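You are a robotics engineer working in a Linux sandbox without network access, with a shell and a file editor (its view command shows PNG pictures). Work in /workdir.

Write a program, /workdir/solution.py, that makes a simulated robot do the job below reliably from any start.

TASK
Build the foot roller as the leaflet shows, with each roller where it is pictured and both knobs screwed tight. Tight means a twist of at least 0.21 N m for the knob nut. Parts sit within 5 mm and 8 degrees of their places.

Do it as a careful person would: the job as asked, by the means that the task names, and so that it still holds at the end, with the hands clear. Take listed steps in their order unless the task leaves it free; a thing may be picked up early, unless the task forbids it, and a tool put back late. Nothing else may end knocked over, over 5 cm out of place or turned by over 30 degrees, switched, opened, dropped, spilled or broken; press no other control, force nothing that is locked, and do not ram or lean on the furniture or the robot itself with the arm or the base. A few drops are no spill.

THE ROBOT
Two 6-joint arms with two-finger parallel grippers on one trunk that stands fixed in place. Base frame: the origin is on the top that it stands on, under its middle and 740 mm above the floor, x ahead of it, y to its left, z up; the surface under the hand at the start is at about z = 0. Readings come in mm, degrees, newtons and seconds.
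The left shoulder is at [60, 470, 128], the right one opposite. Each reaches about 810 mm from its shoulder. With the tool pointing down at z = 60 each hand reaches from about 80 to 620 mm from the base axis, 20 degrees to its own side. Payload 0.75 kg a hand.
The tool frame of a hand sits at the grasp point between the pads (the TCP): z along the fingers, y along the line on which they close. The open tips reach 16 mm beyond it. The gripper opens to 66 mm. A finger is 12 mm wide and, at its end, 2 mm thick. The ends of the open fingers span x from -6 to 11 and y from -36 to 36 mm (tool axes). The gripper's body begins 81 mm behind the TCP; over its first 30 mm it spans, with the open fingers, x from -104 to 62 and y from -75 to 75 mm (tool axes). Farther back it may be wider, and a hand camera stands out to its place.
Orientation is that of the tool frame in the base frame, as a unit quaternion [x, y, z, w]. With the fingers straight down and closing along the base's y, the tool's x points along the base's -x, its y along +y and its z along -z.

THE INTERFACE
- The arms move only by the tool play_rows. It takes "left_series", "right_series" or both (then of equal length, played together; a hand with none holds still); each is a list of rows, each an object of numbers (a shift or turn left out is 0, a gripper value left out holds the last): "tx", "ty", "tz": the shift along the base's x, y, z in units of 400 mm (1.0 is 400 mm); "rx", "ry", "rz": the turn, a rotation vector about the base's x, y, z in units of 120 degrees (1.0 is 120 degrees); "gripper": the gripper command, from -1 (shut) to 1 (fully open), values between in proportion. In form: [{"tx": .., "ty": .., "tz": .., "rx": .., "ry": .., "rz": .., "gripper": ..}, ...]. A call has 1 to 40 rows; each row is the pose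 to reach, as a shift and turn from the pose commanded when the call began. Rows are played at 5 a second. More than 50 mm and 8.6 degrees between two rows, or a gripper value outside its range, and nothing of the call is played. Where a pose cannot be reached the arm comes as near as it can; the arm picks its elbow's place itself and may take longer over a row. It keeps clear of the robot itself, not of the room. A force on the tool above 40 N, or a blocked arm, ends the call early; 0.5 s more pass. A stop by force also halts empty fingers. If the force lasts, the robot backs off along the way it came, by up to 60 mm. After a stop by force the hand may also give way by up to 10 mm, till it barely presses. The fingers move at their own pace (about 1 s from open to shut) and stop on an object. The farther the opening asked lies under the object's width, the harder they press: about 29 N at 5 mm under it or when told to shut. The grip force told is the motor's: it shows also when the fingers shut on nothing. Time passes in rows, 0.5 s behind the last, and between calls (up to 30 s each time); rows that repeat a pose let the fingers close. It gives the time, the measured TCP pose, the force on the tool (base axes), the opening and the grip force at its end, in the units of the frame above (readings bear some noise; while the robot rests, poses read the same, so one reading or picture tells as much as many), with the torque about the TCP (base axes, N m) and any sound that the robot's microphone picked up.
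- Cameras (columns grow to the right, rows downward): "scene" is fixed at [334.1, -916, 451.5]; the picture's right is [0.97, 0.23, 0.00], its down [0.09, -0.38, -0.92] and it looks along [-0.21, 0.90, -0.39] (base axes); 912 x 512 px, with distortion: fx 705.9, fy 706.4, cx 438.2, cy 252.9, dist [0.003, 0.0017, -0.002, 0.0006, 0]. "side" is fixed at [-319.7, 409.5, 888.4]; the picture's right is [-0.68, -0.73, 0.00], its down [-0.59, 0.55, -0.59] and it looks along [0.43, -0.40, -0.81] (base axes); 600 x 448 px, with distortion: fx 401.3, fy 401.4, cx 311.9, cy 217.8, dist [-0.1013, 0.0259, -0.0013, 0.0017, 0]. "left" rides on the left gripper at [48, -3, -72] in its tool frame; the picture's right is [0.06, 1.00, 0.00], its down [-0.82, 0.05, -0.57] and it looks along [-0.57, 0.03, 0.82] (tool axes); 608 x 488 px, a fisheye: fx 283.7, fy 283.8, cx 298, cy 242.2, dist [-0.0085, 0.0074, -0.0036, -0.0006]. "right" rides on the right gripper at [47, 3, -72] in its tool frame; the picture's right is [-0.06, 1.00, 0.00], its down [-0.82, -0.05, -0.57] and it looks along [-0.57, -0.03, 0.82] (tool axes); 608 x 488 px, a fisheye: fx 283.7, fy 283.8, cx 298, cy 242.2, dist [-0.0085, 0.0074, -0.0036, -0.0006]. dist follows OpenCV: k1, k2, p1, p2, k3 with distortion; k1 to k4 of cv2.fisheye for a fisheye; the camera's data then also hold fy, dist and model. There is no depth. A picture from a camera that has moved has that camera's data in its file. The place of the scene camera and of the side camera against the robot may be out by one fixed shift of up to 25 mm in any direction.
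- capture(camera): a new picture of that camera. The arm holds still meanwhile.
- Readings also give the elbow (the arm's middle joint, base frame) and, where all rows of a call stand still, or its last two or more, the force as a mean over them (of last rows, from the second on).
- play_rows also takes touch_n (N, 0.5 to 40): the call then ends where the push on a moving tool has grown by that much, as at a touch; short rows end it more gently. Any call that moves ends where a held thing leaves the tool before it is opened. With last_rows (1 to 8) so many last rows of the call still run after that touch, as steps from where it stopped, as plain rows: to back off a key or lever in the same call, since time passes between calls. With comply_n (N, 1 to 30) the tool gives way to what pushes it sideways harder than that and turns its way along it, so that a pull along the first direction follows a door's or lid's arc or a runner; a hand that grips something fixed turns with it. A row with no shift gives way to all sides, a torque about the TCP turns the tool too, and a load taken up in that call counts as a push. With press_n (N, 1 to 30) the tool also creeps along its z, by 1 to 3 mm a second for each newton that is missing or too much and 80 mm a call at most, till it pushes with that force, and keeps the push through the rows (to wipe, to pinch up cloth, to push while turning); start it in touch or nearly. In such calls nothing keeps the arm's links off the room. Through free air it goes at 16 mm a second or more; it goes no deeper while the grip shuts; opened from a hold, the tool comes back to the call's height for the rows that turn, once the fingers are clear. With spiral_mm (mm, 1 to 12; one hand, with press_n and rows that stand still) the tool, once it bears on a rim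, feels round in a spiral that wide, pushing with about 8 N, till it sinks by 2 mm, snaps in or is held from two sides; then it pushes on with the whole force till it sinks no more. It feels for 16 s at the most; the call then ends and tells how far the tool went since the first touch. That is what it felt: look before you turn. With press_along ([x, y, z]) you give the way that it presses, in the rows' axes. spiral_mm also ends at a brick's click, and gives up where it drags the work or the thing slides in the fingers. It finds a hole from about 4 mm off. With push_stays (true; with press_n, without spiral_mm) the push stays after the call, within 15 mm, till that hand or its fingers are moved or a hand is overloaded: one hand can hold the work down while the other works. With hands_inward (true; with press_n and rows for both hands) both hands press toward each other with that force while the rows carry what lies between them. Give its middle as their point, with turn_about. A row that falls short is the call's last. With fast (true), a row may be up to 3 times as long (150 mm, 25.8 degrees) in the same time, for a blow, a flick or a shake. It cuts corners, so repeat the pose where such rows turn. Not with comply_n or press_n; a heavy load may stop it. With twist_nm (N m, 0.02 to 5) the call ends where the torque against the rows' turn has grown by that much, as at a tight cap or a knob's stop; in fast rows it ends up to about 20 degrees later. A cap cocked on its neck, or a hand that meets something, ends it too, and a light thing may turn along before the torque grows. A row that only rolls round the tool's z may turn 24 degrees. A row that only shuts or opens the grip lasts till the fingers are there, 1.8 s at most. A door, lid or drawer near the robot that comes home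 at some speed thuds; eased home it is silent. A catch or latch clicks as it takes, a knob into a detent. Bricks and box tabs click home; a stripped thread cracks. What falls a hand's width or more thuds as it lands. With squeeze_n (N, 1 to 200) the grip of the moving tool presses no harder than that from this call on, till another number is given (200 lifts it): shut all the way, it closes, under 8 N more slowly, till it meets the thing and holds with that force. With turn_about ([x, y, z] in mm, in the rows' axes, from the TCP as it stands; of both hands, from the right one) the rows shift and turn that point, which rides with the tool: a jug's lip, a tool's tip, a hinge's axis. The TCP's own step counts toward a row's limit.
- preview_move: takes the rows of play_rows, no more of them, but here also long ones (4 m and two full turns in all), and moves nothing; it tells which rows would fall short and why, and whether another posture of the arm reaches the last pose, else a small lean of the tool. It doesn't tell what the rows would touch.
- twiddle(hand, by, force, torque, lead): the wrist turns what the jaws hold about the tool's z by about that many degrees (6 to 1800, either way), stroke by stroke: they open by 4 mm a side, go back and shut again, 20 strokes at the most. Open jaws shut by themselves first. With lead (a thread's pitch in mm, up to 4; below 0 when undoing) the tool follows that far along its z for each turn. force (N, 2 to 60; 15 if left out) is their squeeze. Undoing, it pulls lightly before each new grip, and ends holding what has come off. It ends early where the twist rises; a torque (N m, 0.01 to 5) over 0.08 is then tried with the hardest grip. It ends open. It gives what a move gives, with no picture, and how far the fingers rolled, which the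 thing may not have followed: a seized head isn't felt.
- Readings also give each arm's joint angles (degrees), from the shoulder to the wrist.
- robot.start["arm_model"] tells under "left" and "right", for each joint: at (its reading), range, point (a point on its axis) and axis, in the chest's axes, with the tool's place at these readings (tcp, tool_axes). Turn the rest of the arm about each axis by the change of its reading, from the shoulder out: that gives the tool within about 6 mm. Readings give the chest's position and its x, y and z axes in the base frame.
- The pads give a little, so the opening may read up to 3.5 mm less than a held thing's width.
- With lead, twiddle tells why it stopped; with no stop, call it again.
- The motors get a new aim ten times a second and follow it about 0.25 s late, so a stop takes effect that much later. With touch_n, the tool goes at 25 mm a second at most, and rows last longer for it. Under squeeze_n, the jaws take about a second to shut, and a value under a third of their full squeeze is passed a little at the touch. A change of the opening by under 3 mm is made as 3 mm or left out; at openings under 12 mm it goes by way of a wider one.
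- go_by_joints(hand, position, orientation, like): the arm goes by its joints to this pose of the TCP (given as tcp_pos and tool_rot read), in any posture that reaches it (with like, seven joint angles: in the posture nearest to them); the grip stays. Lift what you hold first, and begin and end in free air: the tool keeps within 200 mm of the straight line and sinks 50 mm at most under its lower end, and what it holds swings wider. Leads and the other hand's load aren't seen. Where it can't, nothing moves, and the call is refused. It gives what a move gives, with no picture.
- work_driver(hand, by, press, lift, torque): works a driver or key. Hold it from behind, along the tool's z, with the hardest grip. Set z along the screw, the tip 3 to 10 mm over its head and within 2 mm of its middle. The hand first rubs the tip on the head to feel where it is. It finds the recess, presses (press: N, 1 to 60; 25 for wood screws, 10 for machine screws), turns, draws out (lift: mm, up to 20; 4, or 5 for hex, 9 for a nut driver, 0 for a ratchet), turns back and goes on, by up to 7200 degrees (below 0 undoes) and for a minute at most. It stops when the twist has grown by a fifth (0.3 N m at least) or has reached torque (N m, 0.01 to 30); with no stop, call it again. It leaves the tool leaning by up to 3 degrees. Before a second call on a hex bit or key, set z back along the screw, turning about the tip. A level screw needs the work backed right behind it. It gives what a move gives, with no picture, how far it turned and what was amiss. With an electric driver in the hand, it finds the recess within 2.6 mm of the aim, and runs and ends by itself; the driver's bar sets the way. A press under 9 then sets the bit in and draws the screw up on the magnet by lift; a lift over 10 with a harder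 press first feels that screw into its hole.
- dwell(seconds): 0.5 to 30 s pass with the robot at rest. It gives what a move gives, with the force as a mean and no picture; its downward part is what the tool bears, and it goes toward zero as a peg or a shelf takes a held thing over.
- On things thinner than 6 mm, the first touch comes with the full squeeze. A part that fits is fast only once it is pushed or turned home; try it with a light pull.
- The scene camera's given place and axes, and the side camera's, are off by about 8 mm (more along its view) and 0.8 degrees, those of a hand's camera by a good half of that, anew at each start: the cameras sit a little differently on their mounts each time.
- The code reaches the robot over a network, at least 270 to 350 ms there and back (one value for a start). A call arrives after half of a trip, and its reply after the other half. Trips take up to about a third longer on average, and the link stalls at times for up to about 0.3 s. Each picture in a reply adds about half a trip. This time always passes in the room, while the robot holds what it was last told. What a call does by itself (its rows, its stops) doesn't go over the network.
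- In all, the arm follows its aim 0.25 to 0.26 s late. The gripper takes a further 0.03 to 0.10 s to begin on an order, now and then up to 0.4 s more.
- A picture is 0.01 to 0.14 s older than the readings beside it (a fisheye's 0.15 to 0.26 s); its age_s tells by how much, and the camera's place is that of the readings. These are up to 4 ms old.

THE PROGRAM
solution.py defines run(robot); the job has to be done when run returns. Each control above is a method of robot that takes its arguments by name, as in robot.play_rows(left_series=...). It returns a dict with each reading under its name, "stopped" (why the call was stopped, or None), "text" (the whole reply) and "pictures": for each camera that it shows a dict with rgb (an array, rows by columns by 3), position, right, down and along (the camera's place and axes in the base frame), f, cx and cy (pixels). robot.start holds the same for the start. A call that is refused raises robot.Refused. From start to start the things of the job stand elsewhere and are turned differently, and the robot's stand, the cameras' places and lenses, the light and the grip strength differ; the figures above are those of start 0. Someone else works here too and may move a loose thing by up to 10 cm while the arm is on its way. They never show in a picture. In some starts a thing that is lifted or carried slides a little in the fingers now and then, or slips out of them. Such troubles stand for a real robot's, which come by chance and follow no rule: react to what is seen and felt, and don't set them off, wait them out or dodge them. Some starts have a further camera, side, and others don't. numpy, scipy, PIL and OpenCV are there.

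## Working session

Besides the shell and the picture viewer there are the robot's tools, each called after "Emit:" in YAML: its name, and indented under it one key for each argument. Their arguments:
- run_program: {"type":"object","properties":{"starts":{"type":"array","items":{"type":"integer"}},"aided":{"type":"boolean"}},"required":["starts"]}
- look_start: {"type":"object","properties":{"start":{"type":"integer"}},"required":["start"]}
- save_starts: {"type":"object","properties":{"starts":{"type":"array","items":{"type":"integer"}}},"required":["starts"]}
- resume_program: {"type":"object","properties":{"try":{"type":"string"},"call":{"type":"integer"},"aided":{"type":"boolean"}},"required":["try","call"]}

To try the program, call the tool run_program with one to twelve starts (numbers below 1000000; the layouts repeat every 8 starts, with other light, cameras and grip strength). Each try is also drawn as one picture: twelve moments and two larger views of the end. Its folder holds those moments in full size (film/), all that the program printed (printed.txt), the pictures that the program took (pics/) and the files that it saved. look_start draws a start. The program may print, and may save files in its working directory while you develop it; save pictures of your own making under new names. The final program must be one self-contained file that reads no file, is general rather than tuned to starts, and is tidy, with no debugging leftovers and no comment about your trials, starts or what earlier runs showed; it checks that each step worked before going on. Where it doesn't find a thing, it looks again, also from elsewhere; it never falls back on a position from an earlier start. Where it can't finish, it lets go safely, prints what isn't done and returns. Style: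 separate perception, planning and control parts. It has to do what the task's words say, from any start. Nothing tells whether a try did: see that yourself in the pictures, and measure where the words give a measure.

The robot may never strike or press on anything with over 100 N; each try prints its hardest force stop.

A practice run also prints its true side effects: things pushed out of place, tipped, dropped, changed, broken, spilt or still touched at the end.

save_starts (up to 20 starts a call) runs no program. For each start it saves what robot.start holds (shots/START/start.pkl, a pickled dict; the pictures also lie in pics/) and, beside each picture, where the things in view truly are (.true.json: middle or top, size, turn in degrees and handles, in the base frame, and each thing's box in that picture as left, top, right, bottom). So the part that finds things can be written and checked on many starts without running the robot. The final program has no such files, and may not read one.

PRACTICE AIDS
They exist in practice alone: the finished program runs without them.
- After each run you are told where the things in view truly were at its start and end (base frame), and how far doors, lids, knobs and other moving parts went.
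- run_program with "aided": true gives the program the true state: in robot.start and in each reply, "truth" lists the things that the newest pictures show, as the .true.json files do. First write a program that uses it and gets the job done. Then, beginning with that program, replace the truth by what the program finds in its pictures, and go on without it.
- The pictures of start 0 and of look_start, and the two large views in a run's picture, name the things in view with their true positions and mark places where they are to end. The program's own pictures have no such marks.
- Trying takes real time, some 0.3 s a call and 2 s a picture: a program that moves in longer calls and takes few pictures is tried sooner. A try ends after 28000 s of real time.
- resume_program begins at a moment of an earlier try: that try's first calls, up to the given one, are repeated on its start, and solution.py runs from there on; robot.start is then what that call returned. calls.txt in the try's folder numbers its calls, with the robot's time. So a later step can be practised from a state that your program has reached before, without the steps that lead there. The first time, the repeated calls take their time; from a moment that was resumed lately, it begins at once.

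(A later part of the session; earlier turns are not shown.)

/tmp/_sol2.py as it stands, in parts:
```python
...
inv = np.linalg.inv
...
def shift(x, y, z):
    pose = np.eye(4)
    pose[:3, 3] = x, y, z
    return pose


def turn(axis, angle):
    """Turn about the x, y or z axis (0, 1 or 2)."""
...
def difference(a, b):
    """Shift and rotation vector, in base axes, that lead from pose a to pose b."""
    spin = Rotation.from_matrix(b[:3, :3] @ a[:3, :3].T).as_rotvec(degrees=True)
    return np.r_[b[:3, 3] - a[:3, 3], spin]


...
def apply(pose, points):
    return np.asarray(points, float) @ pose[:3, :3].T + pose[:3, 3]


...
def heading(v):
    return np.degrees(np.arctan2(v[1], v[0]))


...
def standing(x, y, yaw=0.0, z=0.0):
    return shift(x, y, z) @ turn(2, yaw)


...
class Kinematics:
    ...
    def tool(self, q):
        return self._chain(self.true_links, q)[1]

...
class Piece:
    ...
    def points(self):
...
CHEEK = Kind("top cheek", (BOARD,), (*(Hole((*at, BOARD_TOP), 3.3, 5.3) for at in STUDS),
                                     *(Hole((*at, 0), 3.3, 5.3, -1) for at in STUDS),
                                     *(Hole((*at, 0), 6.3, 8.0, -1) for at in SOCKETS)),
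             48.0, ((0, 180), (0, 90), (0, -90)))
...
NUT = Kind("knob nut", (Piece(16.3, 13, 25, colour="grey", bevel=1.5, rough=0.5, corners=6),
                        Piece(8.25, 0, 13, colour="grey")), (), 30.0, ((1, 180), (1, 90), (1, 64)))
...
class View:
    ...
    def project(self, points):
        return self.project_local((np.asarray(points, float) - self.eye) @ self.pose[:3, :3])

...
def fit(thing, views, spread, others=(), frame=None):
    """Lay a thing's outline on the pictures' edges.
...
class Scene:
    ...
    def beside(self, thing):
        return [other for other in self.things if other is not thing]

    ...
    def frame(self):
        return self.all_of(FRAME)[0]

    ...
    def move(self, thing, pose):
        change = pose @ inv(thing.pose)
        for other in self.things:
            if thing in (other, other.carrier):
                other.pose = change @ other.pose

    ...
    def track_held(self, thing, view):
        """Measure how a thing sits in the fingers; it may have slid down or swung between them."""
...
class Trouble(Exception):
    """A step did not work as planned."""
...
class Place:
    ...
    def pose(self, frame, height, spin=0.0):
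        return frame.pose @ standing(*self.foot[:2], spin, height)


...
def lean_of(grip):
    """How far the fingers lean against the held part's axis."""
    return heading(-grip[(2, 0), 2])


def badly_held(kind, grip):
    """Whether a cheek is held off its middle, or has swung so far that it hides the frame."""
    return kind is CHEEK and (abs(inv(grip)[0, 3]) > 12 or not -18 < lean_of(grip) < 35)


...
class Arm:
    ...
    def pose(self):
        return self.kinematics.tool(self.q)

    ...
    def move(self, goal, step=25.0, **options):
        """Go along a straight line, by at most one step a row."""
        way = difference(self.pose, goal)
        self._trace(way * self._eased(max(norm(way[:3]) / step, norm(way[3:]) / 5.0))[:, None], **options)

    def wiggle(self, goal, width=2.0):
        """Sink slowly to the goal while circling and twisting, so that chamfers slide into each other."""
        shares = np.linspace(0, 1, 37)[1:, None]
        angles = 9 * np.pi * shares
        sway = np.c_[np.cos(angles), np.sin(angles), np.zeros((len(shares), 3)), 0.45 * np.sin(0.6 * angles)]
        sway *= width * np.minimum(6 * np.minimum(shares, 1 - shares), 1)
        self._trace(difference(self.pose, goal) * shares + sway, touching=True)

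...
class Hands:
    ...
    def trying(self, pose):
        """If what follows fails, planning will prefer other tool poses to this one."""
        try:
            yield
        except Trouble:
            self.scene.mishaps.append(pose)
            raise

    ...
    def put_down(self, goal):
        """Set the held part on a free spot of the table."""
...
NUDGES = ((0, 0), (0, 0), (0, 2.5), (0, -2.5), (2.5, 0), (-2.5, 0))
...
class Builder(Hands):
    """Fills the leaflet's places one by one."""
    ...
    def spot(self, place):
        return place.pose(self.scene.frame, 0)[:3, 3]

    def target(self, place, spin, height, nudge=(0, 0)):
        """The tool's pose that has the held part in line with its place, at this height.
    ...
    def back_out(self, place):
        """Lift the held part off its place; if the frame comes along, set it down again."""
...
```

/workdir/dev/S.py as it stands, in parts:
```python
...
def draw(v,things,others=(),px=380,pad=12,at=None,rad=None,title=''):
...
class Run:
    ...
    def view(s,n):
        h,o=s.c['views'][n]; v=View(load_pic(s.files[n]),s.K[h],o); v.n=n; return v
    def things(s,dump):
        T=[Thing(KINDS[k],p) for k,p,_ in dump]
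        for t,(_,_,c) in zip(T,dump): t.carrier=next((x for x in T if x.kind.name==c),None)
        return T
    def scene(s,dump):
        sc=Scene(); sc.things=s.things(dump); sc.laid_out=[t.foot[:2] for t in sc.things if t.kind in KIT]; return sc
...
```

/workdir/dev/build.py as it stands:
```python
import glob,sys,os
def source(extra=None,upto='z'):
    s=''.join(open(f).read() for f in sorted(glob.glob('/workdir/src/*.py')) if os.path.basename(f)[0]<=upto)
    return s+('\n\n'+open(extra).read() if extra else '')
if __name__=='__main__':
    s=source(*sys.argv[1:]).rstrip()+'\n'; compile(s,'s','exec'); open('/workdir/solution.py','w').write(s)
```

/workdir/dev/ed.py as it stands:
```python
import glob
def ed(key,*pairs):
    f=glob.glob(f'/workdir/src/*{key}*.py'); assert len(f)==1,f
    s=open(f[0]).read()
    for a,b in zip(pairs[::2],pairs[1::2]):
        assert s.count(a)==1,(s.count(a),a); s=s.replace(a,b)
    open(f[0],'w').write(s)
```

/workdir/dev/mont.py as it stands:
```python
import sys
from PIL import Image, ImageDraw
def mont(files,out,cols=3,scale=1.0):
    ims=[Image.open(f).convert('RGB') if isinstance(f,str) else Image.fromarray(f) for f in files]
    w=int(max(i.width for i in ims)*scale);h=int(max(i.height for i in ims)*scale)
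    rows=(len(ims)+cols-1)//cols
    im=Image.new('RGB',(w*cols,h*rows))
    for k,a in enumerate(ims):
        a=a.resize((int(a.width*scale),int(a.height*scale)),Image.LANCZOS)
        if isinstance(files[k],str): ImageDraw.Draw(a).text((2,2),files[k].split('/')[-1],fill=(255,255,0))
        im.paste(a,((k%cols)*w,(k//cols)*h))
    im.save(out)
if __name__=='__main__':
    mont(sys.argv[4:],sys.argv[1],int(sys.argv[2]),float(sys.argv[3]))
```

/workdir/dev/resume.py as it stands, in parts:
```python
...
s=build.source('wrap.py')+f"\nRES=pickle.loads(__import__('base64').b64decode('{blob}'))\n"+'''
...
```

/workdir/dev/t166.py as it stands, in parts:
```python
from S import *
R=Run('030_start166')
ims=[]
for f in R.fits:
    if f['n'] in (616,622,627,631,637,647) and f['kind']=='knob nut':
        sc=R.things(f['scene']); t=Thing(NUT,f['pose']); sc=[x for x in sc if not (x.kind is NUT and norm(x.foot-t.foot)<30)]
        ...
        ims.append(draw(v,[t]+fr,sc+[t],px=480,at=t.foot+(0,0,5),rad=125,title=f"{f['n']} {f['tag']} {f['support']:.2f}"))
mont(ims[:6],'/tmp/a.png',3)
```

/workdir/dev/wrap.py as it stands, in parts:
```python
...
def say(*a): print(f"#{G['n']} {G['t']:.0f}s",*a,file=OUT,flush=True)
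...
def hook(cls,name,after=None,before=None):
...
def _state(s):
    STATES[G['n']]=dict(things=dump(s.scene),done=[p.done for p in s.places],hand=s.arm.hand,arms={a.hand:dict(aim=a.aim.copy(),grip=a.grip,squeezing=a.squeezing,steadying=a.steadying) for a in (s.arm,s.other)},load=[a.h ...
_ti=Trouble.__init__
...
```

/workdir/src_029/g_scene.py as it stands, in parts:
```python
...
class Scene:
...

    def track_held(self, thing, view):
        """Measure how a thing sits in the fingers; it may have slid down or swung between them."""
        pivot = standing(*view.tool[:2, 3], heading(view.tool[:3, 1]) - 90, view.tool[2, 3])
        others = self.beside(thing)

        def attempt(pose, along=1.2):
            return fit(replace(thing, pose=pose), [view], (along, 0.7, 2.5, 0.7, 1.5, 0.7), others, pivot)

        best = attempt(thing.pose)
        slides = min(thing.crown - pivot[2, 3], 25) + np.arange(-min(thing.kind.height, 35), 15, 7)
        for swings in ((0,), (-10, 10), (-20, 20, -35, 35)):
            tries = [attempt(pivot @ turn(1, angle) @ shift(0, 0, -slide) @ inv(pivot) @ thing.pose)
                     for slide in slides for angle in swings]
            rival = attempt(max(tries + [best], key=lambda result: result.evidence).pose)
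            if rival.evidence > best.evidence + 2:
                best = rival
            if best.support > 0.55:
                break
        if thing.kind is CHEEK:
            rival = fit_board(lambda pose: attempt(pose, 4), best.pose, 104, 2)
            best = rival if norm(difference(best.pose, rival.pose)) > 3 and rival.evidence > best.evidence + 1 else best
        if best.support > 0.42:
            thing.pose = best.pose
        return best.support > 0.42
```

```bash
cd /workdir/dev; cat > t166b.py <<'EOF'
from S import *
R=Run('030_start166')
ims=[]
for f in R.fits:
    if f['tag']=='track_held' and f['kind']=='knob nut' and f['n']>610:
        sc=R.things(f['scene']); t=next(x for x in sc if x.kind is NUT and np.allclose(x.pose,f['before']))
        others=[x for x in sc if x is not t]
        v=R.view(f['views'][0][0])
        if f['n']==614: g0=inv(v.tool)@f['pose']
        pivot = standing(*v.tool[:2, 3], heading(v.tool[:3, 1]) - 90, v.tool[2, 3])
        out=[]
        for a in range(-50,51,10):
            best=None
            for dz in (-4,0,4):
              for dx in (-3,0,3):
                p=pivot@shift(dx,0,dz)@turn(1,a)@inv(pivot)@v.tool@g0
                r=fit(replace(t,pose=p),[v],(1.2,.7,2.5,.7,1.5,.7),others,pivot)
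                if best is None or r.evidence>best.evidence: best=r
            out.append(best)
        b=max(out,key=lambda r:r.evidence)
        print(f['n'],'had %.0f (%.2f)'%(lean_of(inv(v.tool)@f['pose']),f['support']),'best %.0f'%lean_of(inv(v.tool)@b.pose),(inv(v.tool)@b.pose@shift(0,0,19))[:3,3],' '.join('%2.0f:%2.0f/%2.0f'%(lean_of(inv(v.tool)@r.pose),100*r.support,r.evidence) for r in out))
        if f['n'] in (622,627,637,647,670,679,710,727): ims.append(draw(v,[replace(t,pose=b.pose)],others,px=400,at=b.pose[:3,3]+(0,0,12),rad=100,title=f"{f['n']} {lean_of(inv(v.tool)@b.pose):.0f} {b.support:.2f}"))
mont(ims,'/tmp/a.png',4)
EOF
python3 t166b.py
```

```text
614 had 16 (0.80) best 16 [0.01 0.25 1.93] -34:48/ 8 -24:49/ 8 -14:51/10 -4:58/13  7:74/18 16:82/24 21:73/21 33:59/16 43:43/ 6 56:34/-1 66:38/ 2
616 had 16 (0.86) best 16 [0.15 0.22 1.6 ] -34:50/ 9 -24:52/10 -14:55/12 -4:59/14  6:73/18 16:87/27 25:70/21 34:62/17 42:49/10 56:38/ 3 66:41/ 5
622 had 16 (0.76) best 16 [0.31 0.18 1.4 ] -34:47/ 7 -24:49/ 9 -14:51/ 9 -4:56/12  6:73/17 16:76/22 24:62/16 33:54/12 43:40/ 3 57:33/-1 66:37/ 1
627 had 17 (0.62) best 34 [-1.93  0.47  1.68] -34:44/ 5 -24:44/ 6 -14:45/ 6 -4:47/ 7  7:49/ 7 20:62/15 28:76/25 34:76/25 44:65/21 56:49/10 66:52/13
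631 had 24 (0.64) best 34 [-1.71  0.35  1.32] -34:41/ 3 -24:43/ 5 -14:43/ 5 -3:46/ 7  6:48/ 6 19:61/14 28:71/22 34:70/23 44:60/17 56:45/ 8 66:48/10
634 had 29 (0.71) best 34 [-1.74  0.39  1.43] -34:41/ 4 -24:42/ 4 -14:43/ 5 -4:45/ 6  6:47/ 6 18:60/13 28:71/22 34:69/22 44:59/17 57:44/ 7 66:48/10
637 had 30 (0.68) best 34 [-1.73  0.57  1.53] -34:39/ 2 -24:40/ 3 -14:40/ 3 -4:43/ 5  6:45/ 5 20:54/11 29:65/19 34:66/20 44:56/14 56:42/ 5 66:46/ 8
642 had 31 (0.75) best 29 [-1.64  0.58  2.36] -35:43/ 5 -24:43/ 5 -14:45/ 6 -4:49/ 8  7:48/ 7 20:62/15 29:75/25 34:74/25 44:65/21 50:49/10 65:51/12
647 had 32 (0.67) best 34 [-1.45  0.45  0.72] -34:39/ 3 -24:38/ 2 -14:39/ 2 -4:42/ 4  6:44/ 5 17:53/ 9 29:64/18 34:65/19 44:58/16 57:45/ 7 66:48/10
652 had 32 (0.63) best 27 [ 1.1   0.32 -4.66] -34:45/ 6 -24:47/ 7 -14:47/ 7 -4:49/ 8  5:48/ 7 19:48/ 7 27:66/18 34:61/17 45:54/13 55:44/ 7 65:42/ 5
661 had 32 (0.75) best 28 [-1.71  0.65  2.62] -34:44/ 5 -24:44/ 5 -14:45/ 6 -4:49/ 8  6:50/ 8 19:62/15 28:75/25 34:73/24 44:62/18 56:48/ 9 65:51/12
666 had 36 (0.68) best 34 [ 0.98  0.21 -6.48] -34:47/ 7 -24:48/ 8 -14:48/ 8 -4:50/ 9  6:47/ 6 17:51/ 8 29:63/17 34:69/22 45:62/19 55:53/13 65:54/14
670 had 37 (0.65) best 36 [-2.31  0.7   2.18] -34:38/ 2 -24:38/ 2 -14:39/ 2 -4:40/ 3  6:39/ 2 18:44/ 5 30:52/11 36:65/20 46:58/16 55:49/11 65:49/10
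675 had 40 (0.64) best 45 [-2.32  0.33  0.74] -34:39/ 3 -24:38/ 2 -14:39/ 2 -4:40/ 3  6:38/ 2 17:43/ 4 27:46/ 7 40:62/18 45:64/20 54:59/18 68:57/17
679 had 42 (0.63) best 45 [-2.4   0.44  0.9 ] -34:40/ 3 -24:41/ 4 -14:40/ 3 -4:42/ 4  6:38/ 2 16:43/ 4 30:49/ 9 39:61/17 45:62/19 55:57/16 68:56/16
697 had 47 (0.54) best 52 [-1.22  0.26 -3.03] -34:36/ 0 -24:35/ 0 -14:35/ 0 -4:36/ 1  6:37/ 1 16:33/-1 26:34/-1 38:50/10 48:54/13 52:56/15 66:48/10
705 had 48 (0.52) best 53 [-1.52  0.2  -2.19] -34:38/ 2 -24:37/ 1 -14:37/ 1 -4:36/ 0  6:43/ 4 17:40/ 3 25:41/ 4 36:50/10 47:49/10 53:51/11 66:45/ 7
710 had 30 (0.64) best 43 [ 0.01  0.2  -6.51] -34:42/ 4 -24:41/ 4 -14:39/ 2 -5:38/ 1  6:40/ 2 18:44/ 5 27:53/11 36:59/15 43:58/16 53:50/11 66:45/ 8
713 had 51 (0.64) best 48 [-2.46  0.3   0.4 ] -34:40/ 3 -24:42/ 4 -14:41/ 3 -4:43/ 4  6:43/ 4 16:44/ 4 26:45/ 5 41:51/11 48:65/22 53:63/20 64:61/20
718 had 51 (0.58) best 48 [-2.34  0.31  0.01] -35:46/ 7 -24:46/ 6 -14:45/ 6 -4:46/ 7  6:44/ 5 15:45/ 5 27:41/ 4 38:47/ 8 48:58/16 55:56/15 65:55/15
721 had 46 (0.66) best 45 [-0.95  0.13 -3.88] -34:47/ 7 -25:47/ 7 -14:46/ 6 -4:47/ 7  6:46/ 6 15:51/ 8 27:47/ 7 39:59/16 45:66/22 55:50/11 66:47/10
727 had 51 (0.55) best 53 [-1.34  0.22 -2.62] -34:39/ 2 -24:38/ 2 -14:39/ 3 -4:40/ 3  6:46/ 4 15:39/ 2 26:36/ 1 38:48/ 9 47:53/12 53:54/14 66:48/10
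732 had 49 (0.48) best 57 [-0.01  0.58  0.7 ] -34:43/ 5 -24:42/ 4 -15:43/ 5 -4:43/ 5  6:43/ 5 14:42/ 3 25:39/ 2 38:38/ 2 46:51/11 57:51/11 64:41/ 5
741 had 38 (0.46) best 56 [ 2.25  0.24 -1.26] -34:36/ 1 -24:36/ 1 -15:36/ 1 -4:37/ 1  6:39/ 2 16:41/ 3 26:35/ 0 36:34/-1 47:37/ 1 56:42/ 5 66:37/ 1
744 had 38 (0.43) best 46 [-3.46  1.01  2.32] -34:38/ 2 -24:38/ 2 -14:36/ 1 -4:37/ 1  6:36/ 0 14:38/ 1 26:34/-1 37:39/ 2 46:44/ 6 55:43/ 6 65:38/ 2
749 had 51 (0.62) best 55 [-1.52  0.24 -5.14] -34:37/ 1 -24:36/ 1 -14:38/ 2 -4:37/ 1  6:41/ 3 17:37/ 1 27:37/ 2 37:40/ 3 49:58/16 55:62/21 63:59/19
751 had 51 (0.59) best 55 [-1.68  0.29 -4.3 ] -34:44/ 5 -24:44/ 5 -14:43/ 5 -4:44/ 5  6:42/ 3 16:43/ 4 26:43/ 5 36:46/ 7 48:54/13 55:57/17 63:51/12
754 had 51 (0.54) best 56 [-1.7   0.25 -4.66] -34:40/ 3 -24:41/ 4 -14:41/ 4 -5:41/ 3  6:39/ 3 16:43/ 4 27:43/ 4 36:45/ 6 48:52/12 56:53/14 64:48/10
759 had 62 (0.53) best 66 [-1.29  0.32 -2.82] -34:45/ 6 -24:46/ 7 -14:46/ 7 -4:50/ 9  6:54/ 9 17:59/13 26:60/15 35:55/13 45:45/ 7 57:49/11 66:55/15
761 had 63 (0.56) best 67 [-4.15  0.86  0.66] -34:45/ 6 -24:46/ 7 -14:47/ 7 -3:51/ 9  7:58/11 14:56/11 26:55/12 36:56/14 45:53/13 57:53/15 67:62/20
768 had 63 (0.57) best 67 [-4.14  0.89  0.62] -34:44/ 6 -24:45/ 6 -14:46/ 7 -4:50/ 9  6:58/10 16:54/10 25:53/11 35:49/ 9 45:49/10 57:49/11 67:61/20
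773 had 67 (0.60) best 67 [-1.76  0.21 -3.2 ] -34:42/ 4 -24:43/ 5 -14:44/ 5 -4:48/ 7  6:55/ 9 16:58/12 25:57/13 37:52/11 44:52/12 57:52/13 67:59/18
777 had 66 (0.59) best 66 [-0.11  0.17 -4.81] -34:39/ 2 -24:40/ 3 -14:41/ 3 -3:45/ 6  6:52/ 8 16:52/10 26:49/ 9 37:51/11 44:48/ 9 57:45/ 8 66:59/19
779 had 66 (0.56) best 66 [-0.2   0.16 -4.82] -34:41/ 3 -24:41/ 4 -14:42/ 4 -3:47/ 7  6:53/ 8 16:53/10 25:51/10 38:50/10 44:50/11 57:47/ 9 66:59/18
782 had 66 (0.63) best 66 [-0.31  0.08 -4.65] -34:41/ 3 -24:42/ 4 -14:44/ 5 -4:49/ 7  6:54/ 9 15:60/11 25:52/ 9 36:51/ 9 44:50/ 9 57:50/11 66:63/22
```

View /tmp/a.png

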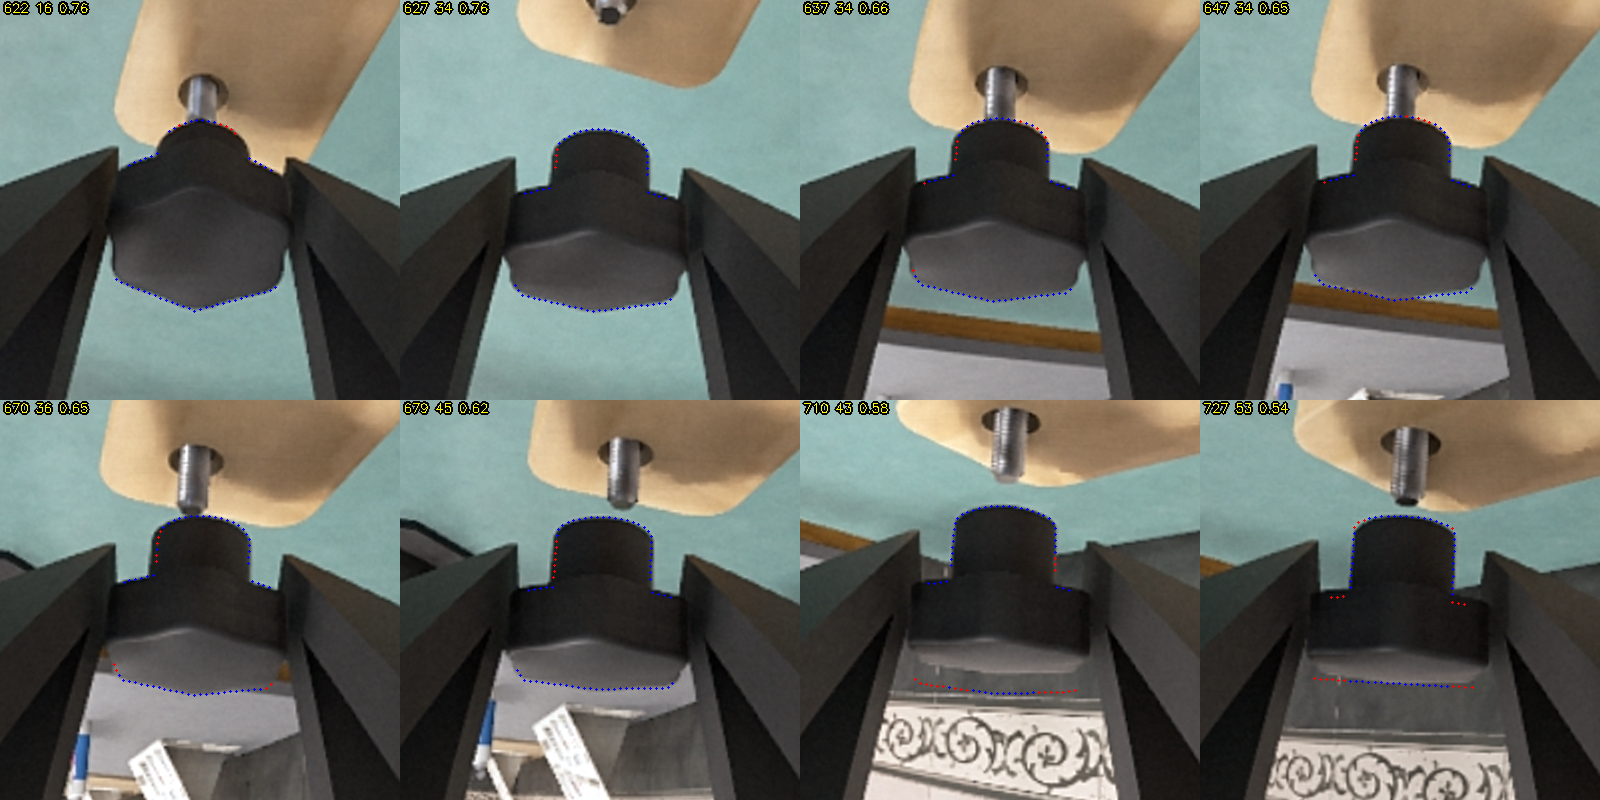

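```bash
cd /workdir/dev; cat > ed_try.py <<'EOF'
from ed import ed
ed('g_scene', '''            if best.support > 0.55:
                break
''','''            if best.support > (0.75 if thing.kind is NUT else 0.55):
                break
''')
EOF
python3 ed_try.py; cat > evalswing.py <<'EOF'
from S import *
rows=[]
for d in sorted(sum((glob.glob(f'/workdir/runs/{p}*') for p in sys.argv[1:]),[])):
    R=Run(d); out=[]
    for f in R.fits:
        if f['tag']=='track_held' and f['kind']=='knob nut':
            if '166' in d and f['n']>680: continue
            sc=R.scene(f['scene']); t=next(x for x in sc.things if x.kind is NUT and np.allclose(x.pose,f['before']))
            v=R.view(f['views'][0][0]); t0=time.time(); sc.track_held(t,v)
            a,b,c=[lean_of(inv(v.tool)@p) for p in (f['before'],f['pose'],t.pose)]
            out.append(f"{f['n']}:{a:.0f}>{b:.0f}"+(f">>{c:.0f}" if abs(c-b)>.5 else '')+f"({f['support']:.2f})")
    print(d[-3:],' '.join(out), f'{time.time()-t0:.1f}s')
EOF
python3 evalswing.py 030
```

```text
156 68:8>8(0.76) 70:8>8(0.76) 482:8>8>>-2(0.73) 484:8>8(0.73) 487:8>8(0.76) 492:8>8(0.68) 496:8>9(0.76) 499:9>8(0.81) 652:16>16(0.47) 655:16>16(0.65) 660:16>16(0.69) 662:16>16(0.55) 0.5s
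157 525:8>8(0.81) 527:8>8(0.67) 531:8>8(0.74) 533:8>7>>-2(0.72) 666:0>-0>>-10(0.74) 668:-0>-10(0.59) 670:-10>-10(0.79) 673:-10>-9(0.85) 675:-9>-9(0.82) 0.1s
158 466:8>8(0.85) 468:8>8(0.75) 471:8>8>>-1(0.73) 474:8>8(0.72) 608:16>15(0.71) 610:15>15(0.84) 614:15>15(0.69) 617:15>15(0.67) 0.6s
159 517:8>8(0.72) 519:8>8(0.76) 525:8>7>>-2(0.72) 527:7>7>>-2(0.73) 665:0>-0(0.64) 667:-0>-0(0.77) 673:-0>-0(0.82) 675:-0>-0(0.83) 0.1s
160 487:8>8(0.73) 489:8>8(0.79) 494:8>8(0.77) 499:8>8(0.80) 504:8>8(0.81) 506:8>8(0.84) 636:24>24(0.78) 638:24>24(0.71) 641:24>24(0.75) 643:24>24(0.68) 0.6s
161 72:8>8(0.87) 74:8>8(0.81) 275:16>16(0.76) 277:16>16(0.79) 502:24>24(0.57) 504:24>24(0.67) 509:24>24(0.75) 511:24>24(0.72) 644:8>8(0.82) 646:8>8(0.77) 652:8>8(0.80) 654:8>8(0.79) 0.1s
162 68:16>16(0.76) 70:16>16(0.73) 464:8>8(0.80) 466:8>8(0.68) 469:8>8(0.80) 471:8>8(0.78) 606:16>16(0.71) 608:16>16(0.71) 613:16>16(0.74) 615:16>16(0.67) 0.6s
163 469:8>8>>-1(0.64) 471:8>8(0.76) 475:8>8(0.80) 480:8>8(0.75) 483:8>8(0.81) 486:8>8(0.83) 622:16>16(0.79) 624:16>16(0.76) 627:16>16(0.80) 630:16>16(0.70) 0.5s
164 68:8>8(0.85) 70:8>8(0.80) 475:8>8(0.78) 477:8>8(0.79) 480:8>8(0.81) 482:8>8(0.84) 612:8>8(0.88) 614:8>8>>-2(0.72) 619:8>8(0.80) 621:8>8(0.82) 0.1s
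165 472:0>-0(0.66) 474:-0>-0(0.62) 479:-0>-0(0.70) 481:-0>-0(0.70) 612:0>-0(0.70) 614:-0>-1(0.72) 621:-1>-1(0.79) 626:-1>-1(0.70) 629:-1>-1(0.81) 631:-1>-1(0.84) 0.1s
166 470:8>8>>-1(0.70) 472:8>8(0.85) 481:8>8(0.83) 483:8>8(0.80) 614:16>16(0.80) 616:16>16(0.86) 622:16>16(0.76) 627:16>17>>30(0.62) 631:17>24>>29(0.64) 634:24>29(0.71) 637:29>30(0.68) 642:30>31(0.75) 647:31>32(0.67) 652:32>32(0.63) 661:32>32(0.75) 666:32>36(0.68) 670:36>37(0.65) 675:37>40(0.64) 679:40>42(0.63) 0.6s
167 468:8>8(0.73) 470:8>8(0.81) 473:8>8(0.84) 475:8>9(0.82) 611:0>-0(0.79) 613:-0>-1(0.73) 616:-1>-1(0.84) 618:-1>-1(0.84) 0.1s
```

```bash
cd /workdir/dev; cp ../src_029/g_scene.py ../src/g_scene.py; cat > t_rim.py <<'EOF'
from S import *
ims=[]
for d,ns in (('156',(482,652,662)),('157',(533,666,668)),('158',(471,)),('159',(525,665)),('160',(638,)),('161',(502,)),('162',(466,)),('163',(469,)),('164',(614,)),('165',(474,)),('166',(470,)),('167',(613,)),('167',(468,))):
    R=Run('030_start'+d)
    for f in R.fits:
        if f['tag']=='track_held' and f['n'] in ns:
            sc=R.scene(f['scene']); t=next(x for x in sc.things if x.kind is NUT and np.allclose(x.pose,f['before']))
            v=R.view(f['views'][0][0]); t.pose=f['pose']
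            im=draw(v,[t],sc.things,px=260,at=t.foot+(0,0,17),rad=70,title=f"{d} {f['n']} {lean_of(inv(v.tool)@t.pose):.0f} {f['support']:.2f}")
            c=v.project(t.foot+(0,0,17)); P=NUT.pieces[0].points[-6:]
            for u in v.project(apply(t.pose,P)): cv2.circle(im,((u-c)*260/140+130).round().astype(int),2,(0,255,0),-1)
            ims.append(im)
mont(ims,'/tmp/a.png',6)
EOF
python3 t_rim.py
```

```text
(no output)
```

View /tmp/a.png

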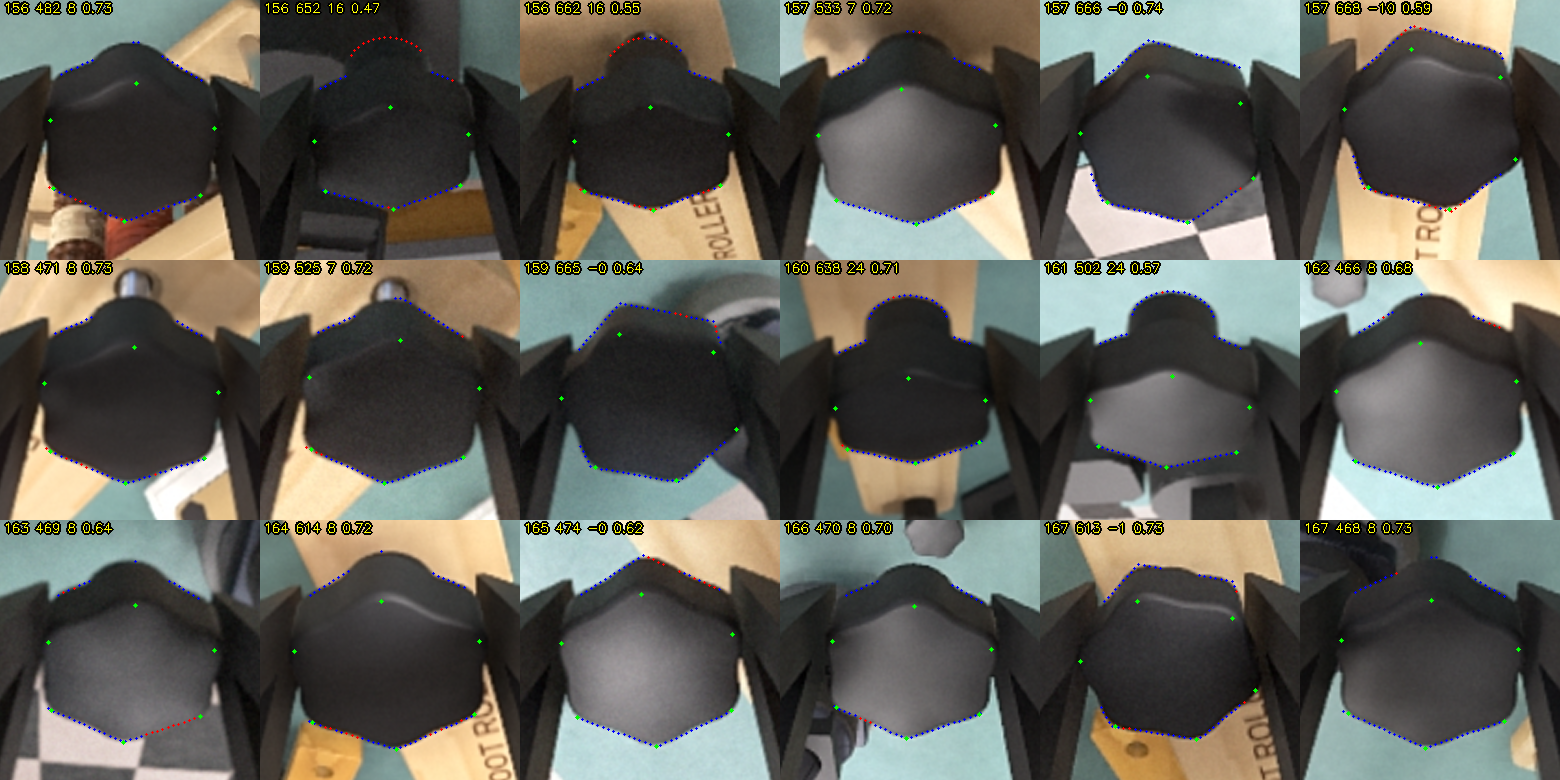

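```bash
cd /workdir/dev; cat > evalswing.py <<'EOF'
from S import *
rows=[]
for d in sorted(sum((glob.glob(f'/workdir/runs/{p}*') for p in sys.argv[1:]),[])):
    R=Run(d); out=[]
    for f in R.fits:
        if f['tag']=='track_held' and f['kind']=='knob nut':
            if '166' in d and f['n']>630: continue
            sc=R.scene(f['scene']); t=next(x for x in sc.things if x.kind is NUT and np.allclose(x.pose,f['before']))
            v=R.view(f['views'][0][0]); others=sc.beside(t)
            pivot = standing(*v.tool[:2, 3], heading(v.tool[:3, 1]) - 90, v.tool[2, 3])
            at=lambda p: fit(replace(t,pose=p),[v],(1.2,.7,2.5,.7,1.5,.7),others,pivot)
            slides = min(t.crown - pivot[2, 3], 25) + np.arange(-25, 15, 7)
            res={}
            for a in (0,-10,10,-20,20,-35,35):
                r=max([at(pivot@turn(1,a)@shift(0,0,-s)@inv(pivot)@t.pose) for s in slides]+[at(t.pose)]*(a==0),key=lambda r:r.evidence); res[a]=at(r.pose)
            b=max((r for a,r in res.items() if a),key=lambda r:r.evidence); z=res[0]
            l=lambda r:lean_of(inv(v.tool)@r.pose)
            if b.evidence>z.evidence+1: out.append(f"{f['n']}:{l(z):.0f}>{l(b):.0f} e{b.evidence-z.evidence:+.1f} s{z.support:.2f}>{b.support:.2f} n{z.count}>{b.count};")
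    print(d[-3:],' '.join(out))
EOF
python3 evalswing.py 030
```

```text
156 482:7>-2 e+4.3 s0.71>0.71 n48>59; 487:8>-2 e+1.3 s0.76>0.70 n48>60; 496:9>14 e+2.9 s0.76>0.77 n45>50; 499:8>-0 e+1.5 s0.80>0.75 n49>60;
157 533:7>-2 e+2.8 s0.72>0.67 n45>61; 666:0>-10 e+1.4 s0.76>0.74 n58>64; 668:-1>-10 e+2.6 s0.56>0.59 n60>64;
158 466:8>-1 e+2.4 s0.84>0.75 n45>62; 471:8>-1 e+2.4 s0.74>0.68 n46>62;
159 525:7>-2 e+2.8 s0.72>0.72 n53>61; 527:7>-2 e+1.2 s0.74>0.71 n53>61; 665:0>-10 e+1.2 s0.65>0.67 n64>65; 667:0>-10 e+1.0 s0.77>0.78 n64>65;
160 487:8>-1 e+2.9 s0.70>0.69 n51>61; 504:8>-1 e+1.8 s0.77>0.72 n50>62; 506:8>-0 e+1.2 s0.84>0.76 n49>61;
161 
162 464:8>-2 e+2.4 s0.80>0.73 n46>61; 466:8>-0 e+1.8 s0.67>0.62 n46>62; 469:8>-1 e+2.2 s0.80>0.72 n46>61; 471:8>-1 e+2.4 s0.78>0.71 n46>61;
163 469:8>-1 e+3.5 s0.65>0.63 n44>60; 475:8>-2 e+3.8 s0.83>0.76 n44>60; 483:8>-1 e+3.4 s0.80>0.74 n45>60; 630:16>7 e+1.1 s0.69>0.70 n59>61;
164 68:7>-1 e+4.1 s0.87>0.81 n49>65; 70:8>-1 e+3.4 s0.82>0.74 n48>66; 475:8>-1 e+3.8 s0.78>0.73 n49>65; 480:8>-2 e+3.7 s0.81>0.77 n50>64; 482:8>-1 e+4.7 s0.84>0.80 n50>65; 612:7>-1 e+3.5 s0.88>0.80 n48>64; 614:8>-2 e+1.3 s0.75>0.66 n48>66; 619:8>-1 e+3.0 s0.82>0.74 n48>66; 621:8>-1 e+2.0 s0.81>0.72 n49>66;
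165 614:-1>-20 e+1.4 s0.70>0.70 n60>64;
166 470:8>-1 e+2.8 s0.71>0.67 n43>58; 472:8>-2 e+2.0 s0.87>0.75 n41>58; 481:8>-2 e+3.8 s0.85>0.77 n41>58; 483:7>-1 e+5.9 s0.78>0.77 n43>58; 627:21>30 e+11.2 s0.63>0.78 n56>63;
167 468:8>-1 e+1.6 s0.73>0.68 n51>63; 473:8>-1 e+3.7 s0.82>0.78 n52>65; 475:9>15 e+2.4 s0.81>0.82 n51>55; 613:-0>-10 e+1.1 s0.76>0.72 n52>61; 616:-1>-10 e+2.5 s0.83>0.81 n53>61;
```

```bash
cd /workdir/dev; cat > ed_try.py <<'EOF'
from ed import ed
ed('g_scene', '''            if rival.evidence > best.evidence + 2:
                best = rival
            if best.support > 0.55:
                break
''','''            # A nut's outline changes little with a swing, so it fits passably even at a wrong one.
            doubtful = thing.kind is NUT and any(swings) and rival.support < best.support + 0.06
            if rival.evidence > best.evidence + 2 and not doubtful:
                best = rival
            if best.support > (0.75 if thing.kind is NUT else 0.55):
                break
''')
ed('i_choose','''def badly_held(kind, grip):
    """Whether a cheek is held off its middle, or has swung so far that it hides the frame."""
    return''','''def badly_held(kind, grip, first_grip):
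    """Whether a nut has swung since it was taken, or a cheek is held off its middle or so as to hide the frame."""
    if kind is NUT:
        return abs(lean_of(grip) - lean_of(first_grip)) > 8
    return''')
ed('m_arm','''        self.load = self.grip = None
''','''        self.load = self.grip = self.first_grip = None
''')
ed('p_job','''        arm.load, arm.grip, thing.carrier = thing, grip, arm.body
''','''        arm.load, arm.grip, arm.first_grip, thing.carrier = thing, grip, grip, arm.body
''',
'''NUDGES = ((0, 0), (0, 0), (0, 2.5), (0, -2.5), (2.5, 0), (-2.5, 0))
''','''NUDGES = np.array([(0, 0), (0, 0), (0, 1), (0, -1), (1, 0), (-1, 0)])
WIGGLES = {CHEEK: (9, 2.0), NUT: (5, 1.2)}  # how far past the mouth, and how wide
''',
'''    def approach(self, place):
''','''    def give_back(self, place, reason):
        """Put the held part down, so that the next attempt takes it anew."""
        self.put_down(self.spot(place))
        raise Trouble(f"the {place.name} {reason}")

    def approach(self, place):
''',
'''            if badly_held(place.kind, arm.grip):
                self.put_down(self.spot(place))
                raise Trouble(f"the {place.name} has shifted in the fingers")
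''','''            if badly_held(place.kind, arm.grip, arm.first_grip):
                self.give_back(place, "has shifted in the fingers")
''',
'''        if place.kind is CHEEK:
            arm.move(self.target(place, spin, mouth + 2, nudge), 3, lead=1, touching=True)
            arm.wiggle(self.target(place, spin, mouth - 9, nudge))
''','''        if place.kind in WIGGLES:
            way, width = WIGGLES[place.kind]
            arm.move(self.target(place, spin, mouth + 2, nudge), 3, lead=1, touching=True)
            arm.wiggle(self.target(place, spin, mouth - way, nudge), width)
''',
'''            self.back_out(place)
            self.put_down(self.spot(place))
            raise Trouble(f"the {place.name} does not go down over the axles")
''','''            self.back_out(place)
            self.give_back(place, "does not go down over the axles")
''',
'''            delivery, nudge = self.approach(place), NUDGES[place.misses % len(NUDGES)]
''','''            delivery = self.approach(place)
            nudge = NUDGES[place.misses % len(NUDGES)] * (1.2 if place.kind is NUT else 2.5)
''',
'''            place.misses += 1
            self.back_out(place)
''','''            place.misses += 1
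            self.back_out(place)
            if place.kind is NUT and place.misses % 2 == 0:
                with self.trying(delivery.pose):
                    self.give_back(place, "misses its stud and may have swung in the fingers")
''')
EOF
python3 ed_try.py
cat > evalswing2.py <<'EOF'
from S import *
for d in sorted(sum((glob.glob(f'/workdir/runs/{p}*') for p in sys.argv[1:]),[])):
    R=Run(d); out=[]; n=0
    for f in R.fits:
        if f['tag']=='track_held' and f['kind']=='knob nut':
            if '166' in d and f['n']>680: continue
            sc=R.scene(f['scene']); t=next(x for x in sc.things if x.kind is NUT and np.allclose(x.pose,f['before']))
            v=R.view(f['views'][0][0]); t0=time.time(); sc.track_held(t,v); n+=1
            a,b,c=[lean_of(inv(v.tool)@p) for p in (f['before'],f['pose'],t.pose)]
            if abs(c-a)>2 or abs(b-a)>2: out.append(f"{f['n']}:{a:.0f} old {b:.0f} new {c:.0f};")
    print(d[-3:],n,' '.join(out))
EOF
python3 evalswing2.py 030
sed -i "s/grip=a.grip,squeezing/grip=a.grip,first_grip=a.first_grip,squeezing/" wrap.py
cat >> wrap.py <<'EOF'
hook(Arm,'wiggle',after=lambda s,r,b,goal,*a:say('   wiggle miss',difference(goal,s.pose),'F',s.force,'foot',s.load.foot))
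EOF
cat > x_first.py <<'EOF'
_r0=Builder.survey
def _r1(s):
    _r0(s)
    for a in (s.arm,s.other):
        if a.first_grip is None: a.first_grip=a.grip
    for p in s.places:
        if p.kind is NUT and not p.done: p.misses=1
Builder.survey=_r1
EOF
grep -n "^ *62[2-8]" ../runs/030_start166/calls.txt | cut -c1-120; python3 resume.py 030_start166 625 x_first.py
```

```text
156 12 
157 9 668:-0 old -10 new -0;
158 8 
159 8 
160 10 
161 12 
162 10 
163 10 
164 10 
165 10 
166 19 627:16 old 17 new 30; 631:17 old 24 new 29; 634:24 old 29 new 29; 666:32 old 36 new 36; 675:37 old 40 new 40;
167 8 
622:622 1295.1 s capture
623:623 1298.3 s play_rows
624:624 1299.6 s play_rows
625:625 1302.4 s play_rows
626:626 1304.1 s play_rows
627:627 1304.5 s capture
628:628 1307.0 s play_rows
```

Emit:
resume_program:
  try: "030_start166"
  call: 625

```text
start 166: the program ran to its end; ended at 1775 s after 215 calls; force stops 0; side effects: none; picture: runs/031_start166/film.png
truly, at the start (base frame, mm): roller frame middle [183.0, 72.0, 82.0], turned -91.0 degrees; axle middle [267.0, 389.0, 73.0], turned -91.0 degrees; axle middle [266.0, 343.0, 73.0], turned -91.0 degrees; axle middle [266.0, 297.0, 73.0], turned -91.0 degrees; ribbed roller middle [-22.0, 168.0, 14.0], turned -113.0 degrees; knobbed roller middle [100.0, 23.0, 14.0], turned -58.0 degrees; knobbed roller middle [91.0, -107.0, 14.0], turned -122.0 degrees; ribbed roller middle [76.0, 345.0, 14.0], turned -110.0 degrees; ribbed roller middle [163.0, 231.0, 14.0], turned -107.0 degrees; knobbed roller middle [175.0, -93.0, 14.0], turned -83.0 degrees; knobbed roller middle [166.0, -174.0, 14.0], turned -103.0 degrees; ribbed roller middle [185.0, 296.0, 14.0], turned -68.0 degrees; long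 roller middle [234.0, 458.0, 27.0], turned -113.0 degrees; long roller middle [58.0, -243.0, 27.0], turned -70.0 degrees; top cheek middle [262.0, -185.0, 10.0], turned -86.0 degrees; knob nut middle [58.0, 155.0, 13.0], turned -108.0 degrees
truly, at the end (base frame, mm): roller frame middle [183.0, 75.0, 82.0], turned -92.0 degrees; axle middle [192.0, 75.0, 73.0], turned -135.0 degrees; axle middle [194.0, 126.0, 73.0], turned -123.0 degrees; axle middle [190.0, 23.0, 73.0], turned -90.0 degrees; ribbed roller middle [193.0, 126.0, 88.0], turned -98.0 degrees; knobbed roller middle [190.0, 22.0, 34.0], turned 31.0 degrees; knobbed roller middle [194.0, 126.0, 61.0], turned -107.0 degrees; ribbed roller middle [190.0, 23.0, 115.0], turned 9.0 degrees; ribbed roller middle [190.0, 22.0, 61.0], turned -153.0 degrees; knobbed roller middle [190.0, 23.0, 88.0], turned -71.0 degrees; knobbed roller middle [194.0, 126.0, 115.0], turned -118.0 degrees; ribbed roller middle [194.0, 126.0, 34.0], turned -113.0 degrees; long roller middle [192.0, 74.0, 47.0], turned 168.0 degrees; long roller middle [192.0, 75.0, 101.0], turned -86.0 degrees; top cheek middle [183.0, 75.0, 141.0], turned -92.0 degrees; knob nut middle [180.0, 172.0, 164.0], turned -87.0 degrees
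right knob nut: the right knob nut has shifted in the fingers
right knob nut: the right knob nut misses its stud and may have swung in the fingers
The foot roller is built and both knobs are tight.
```

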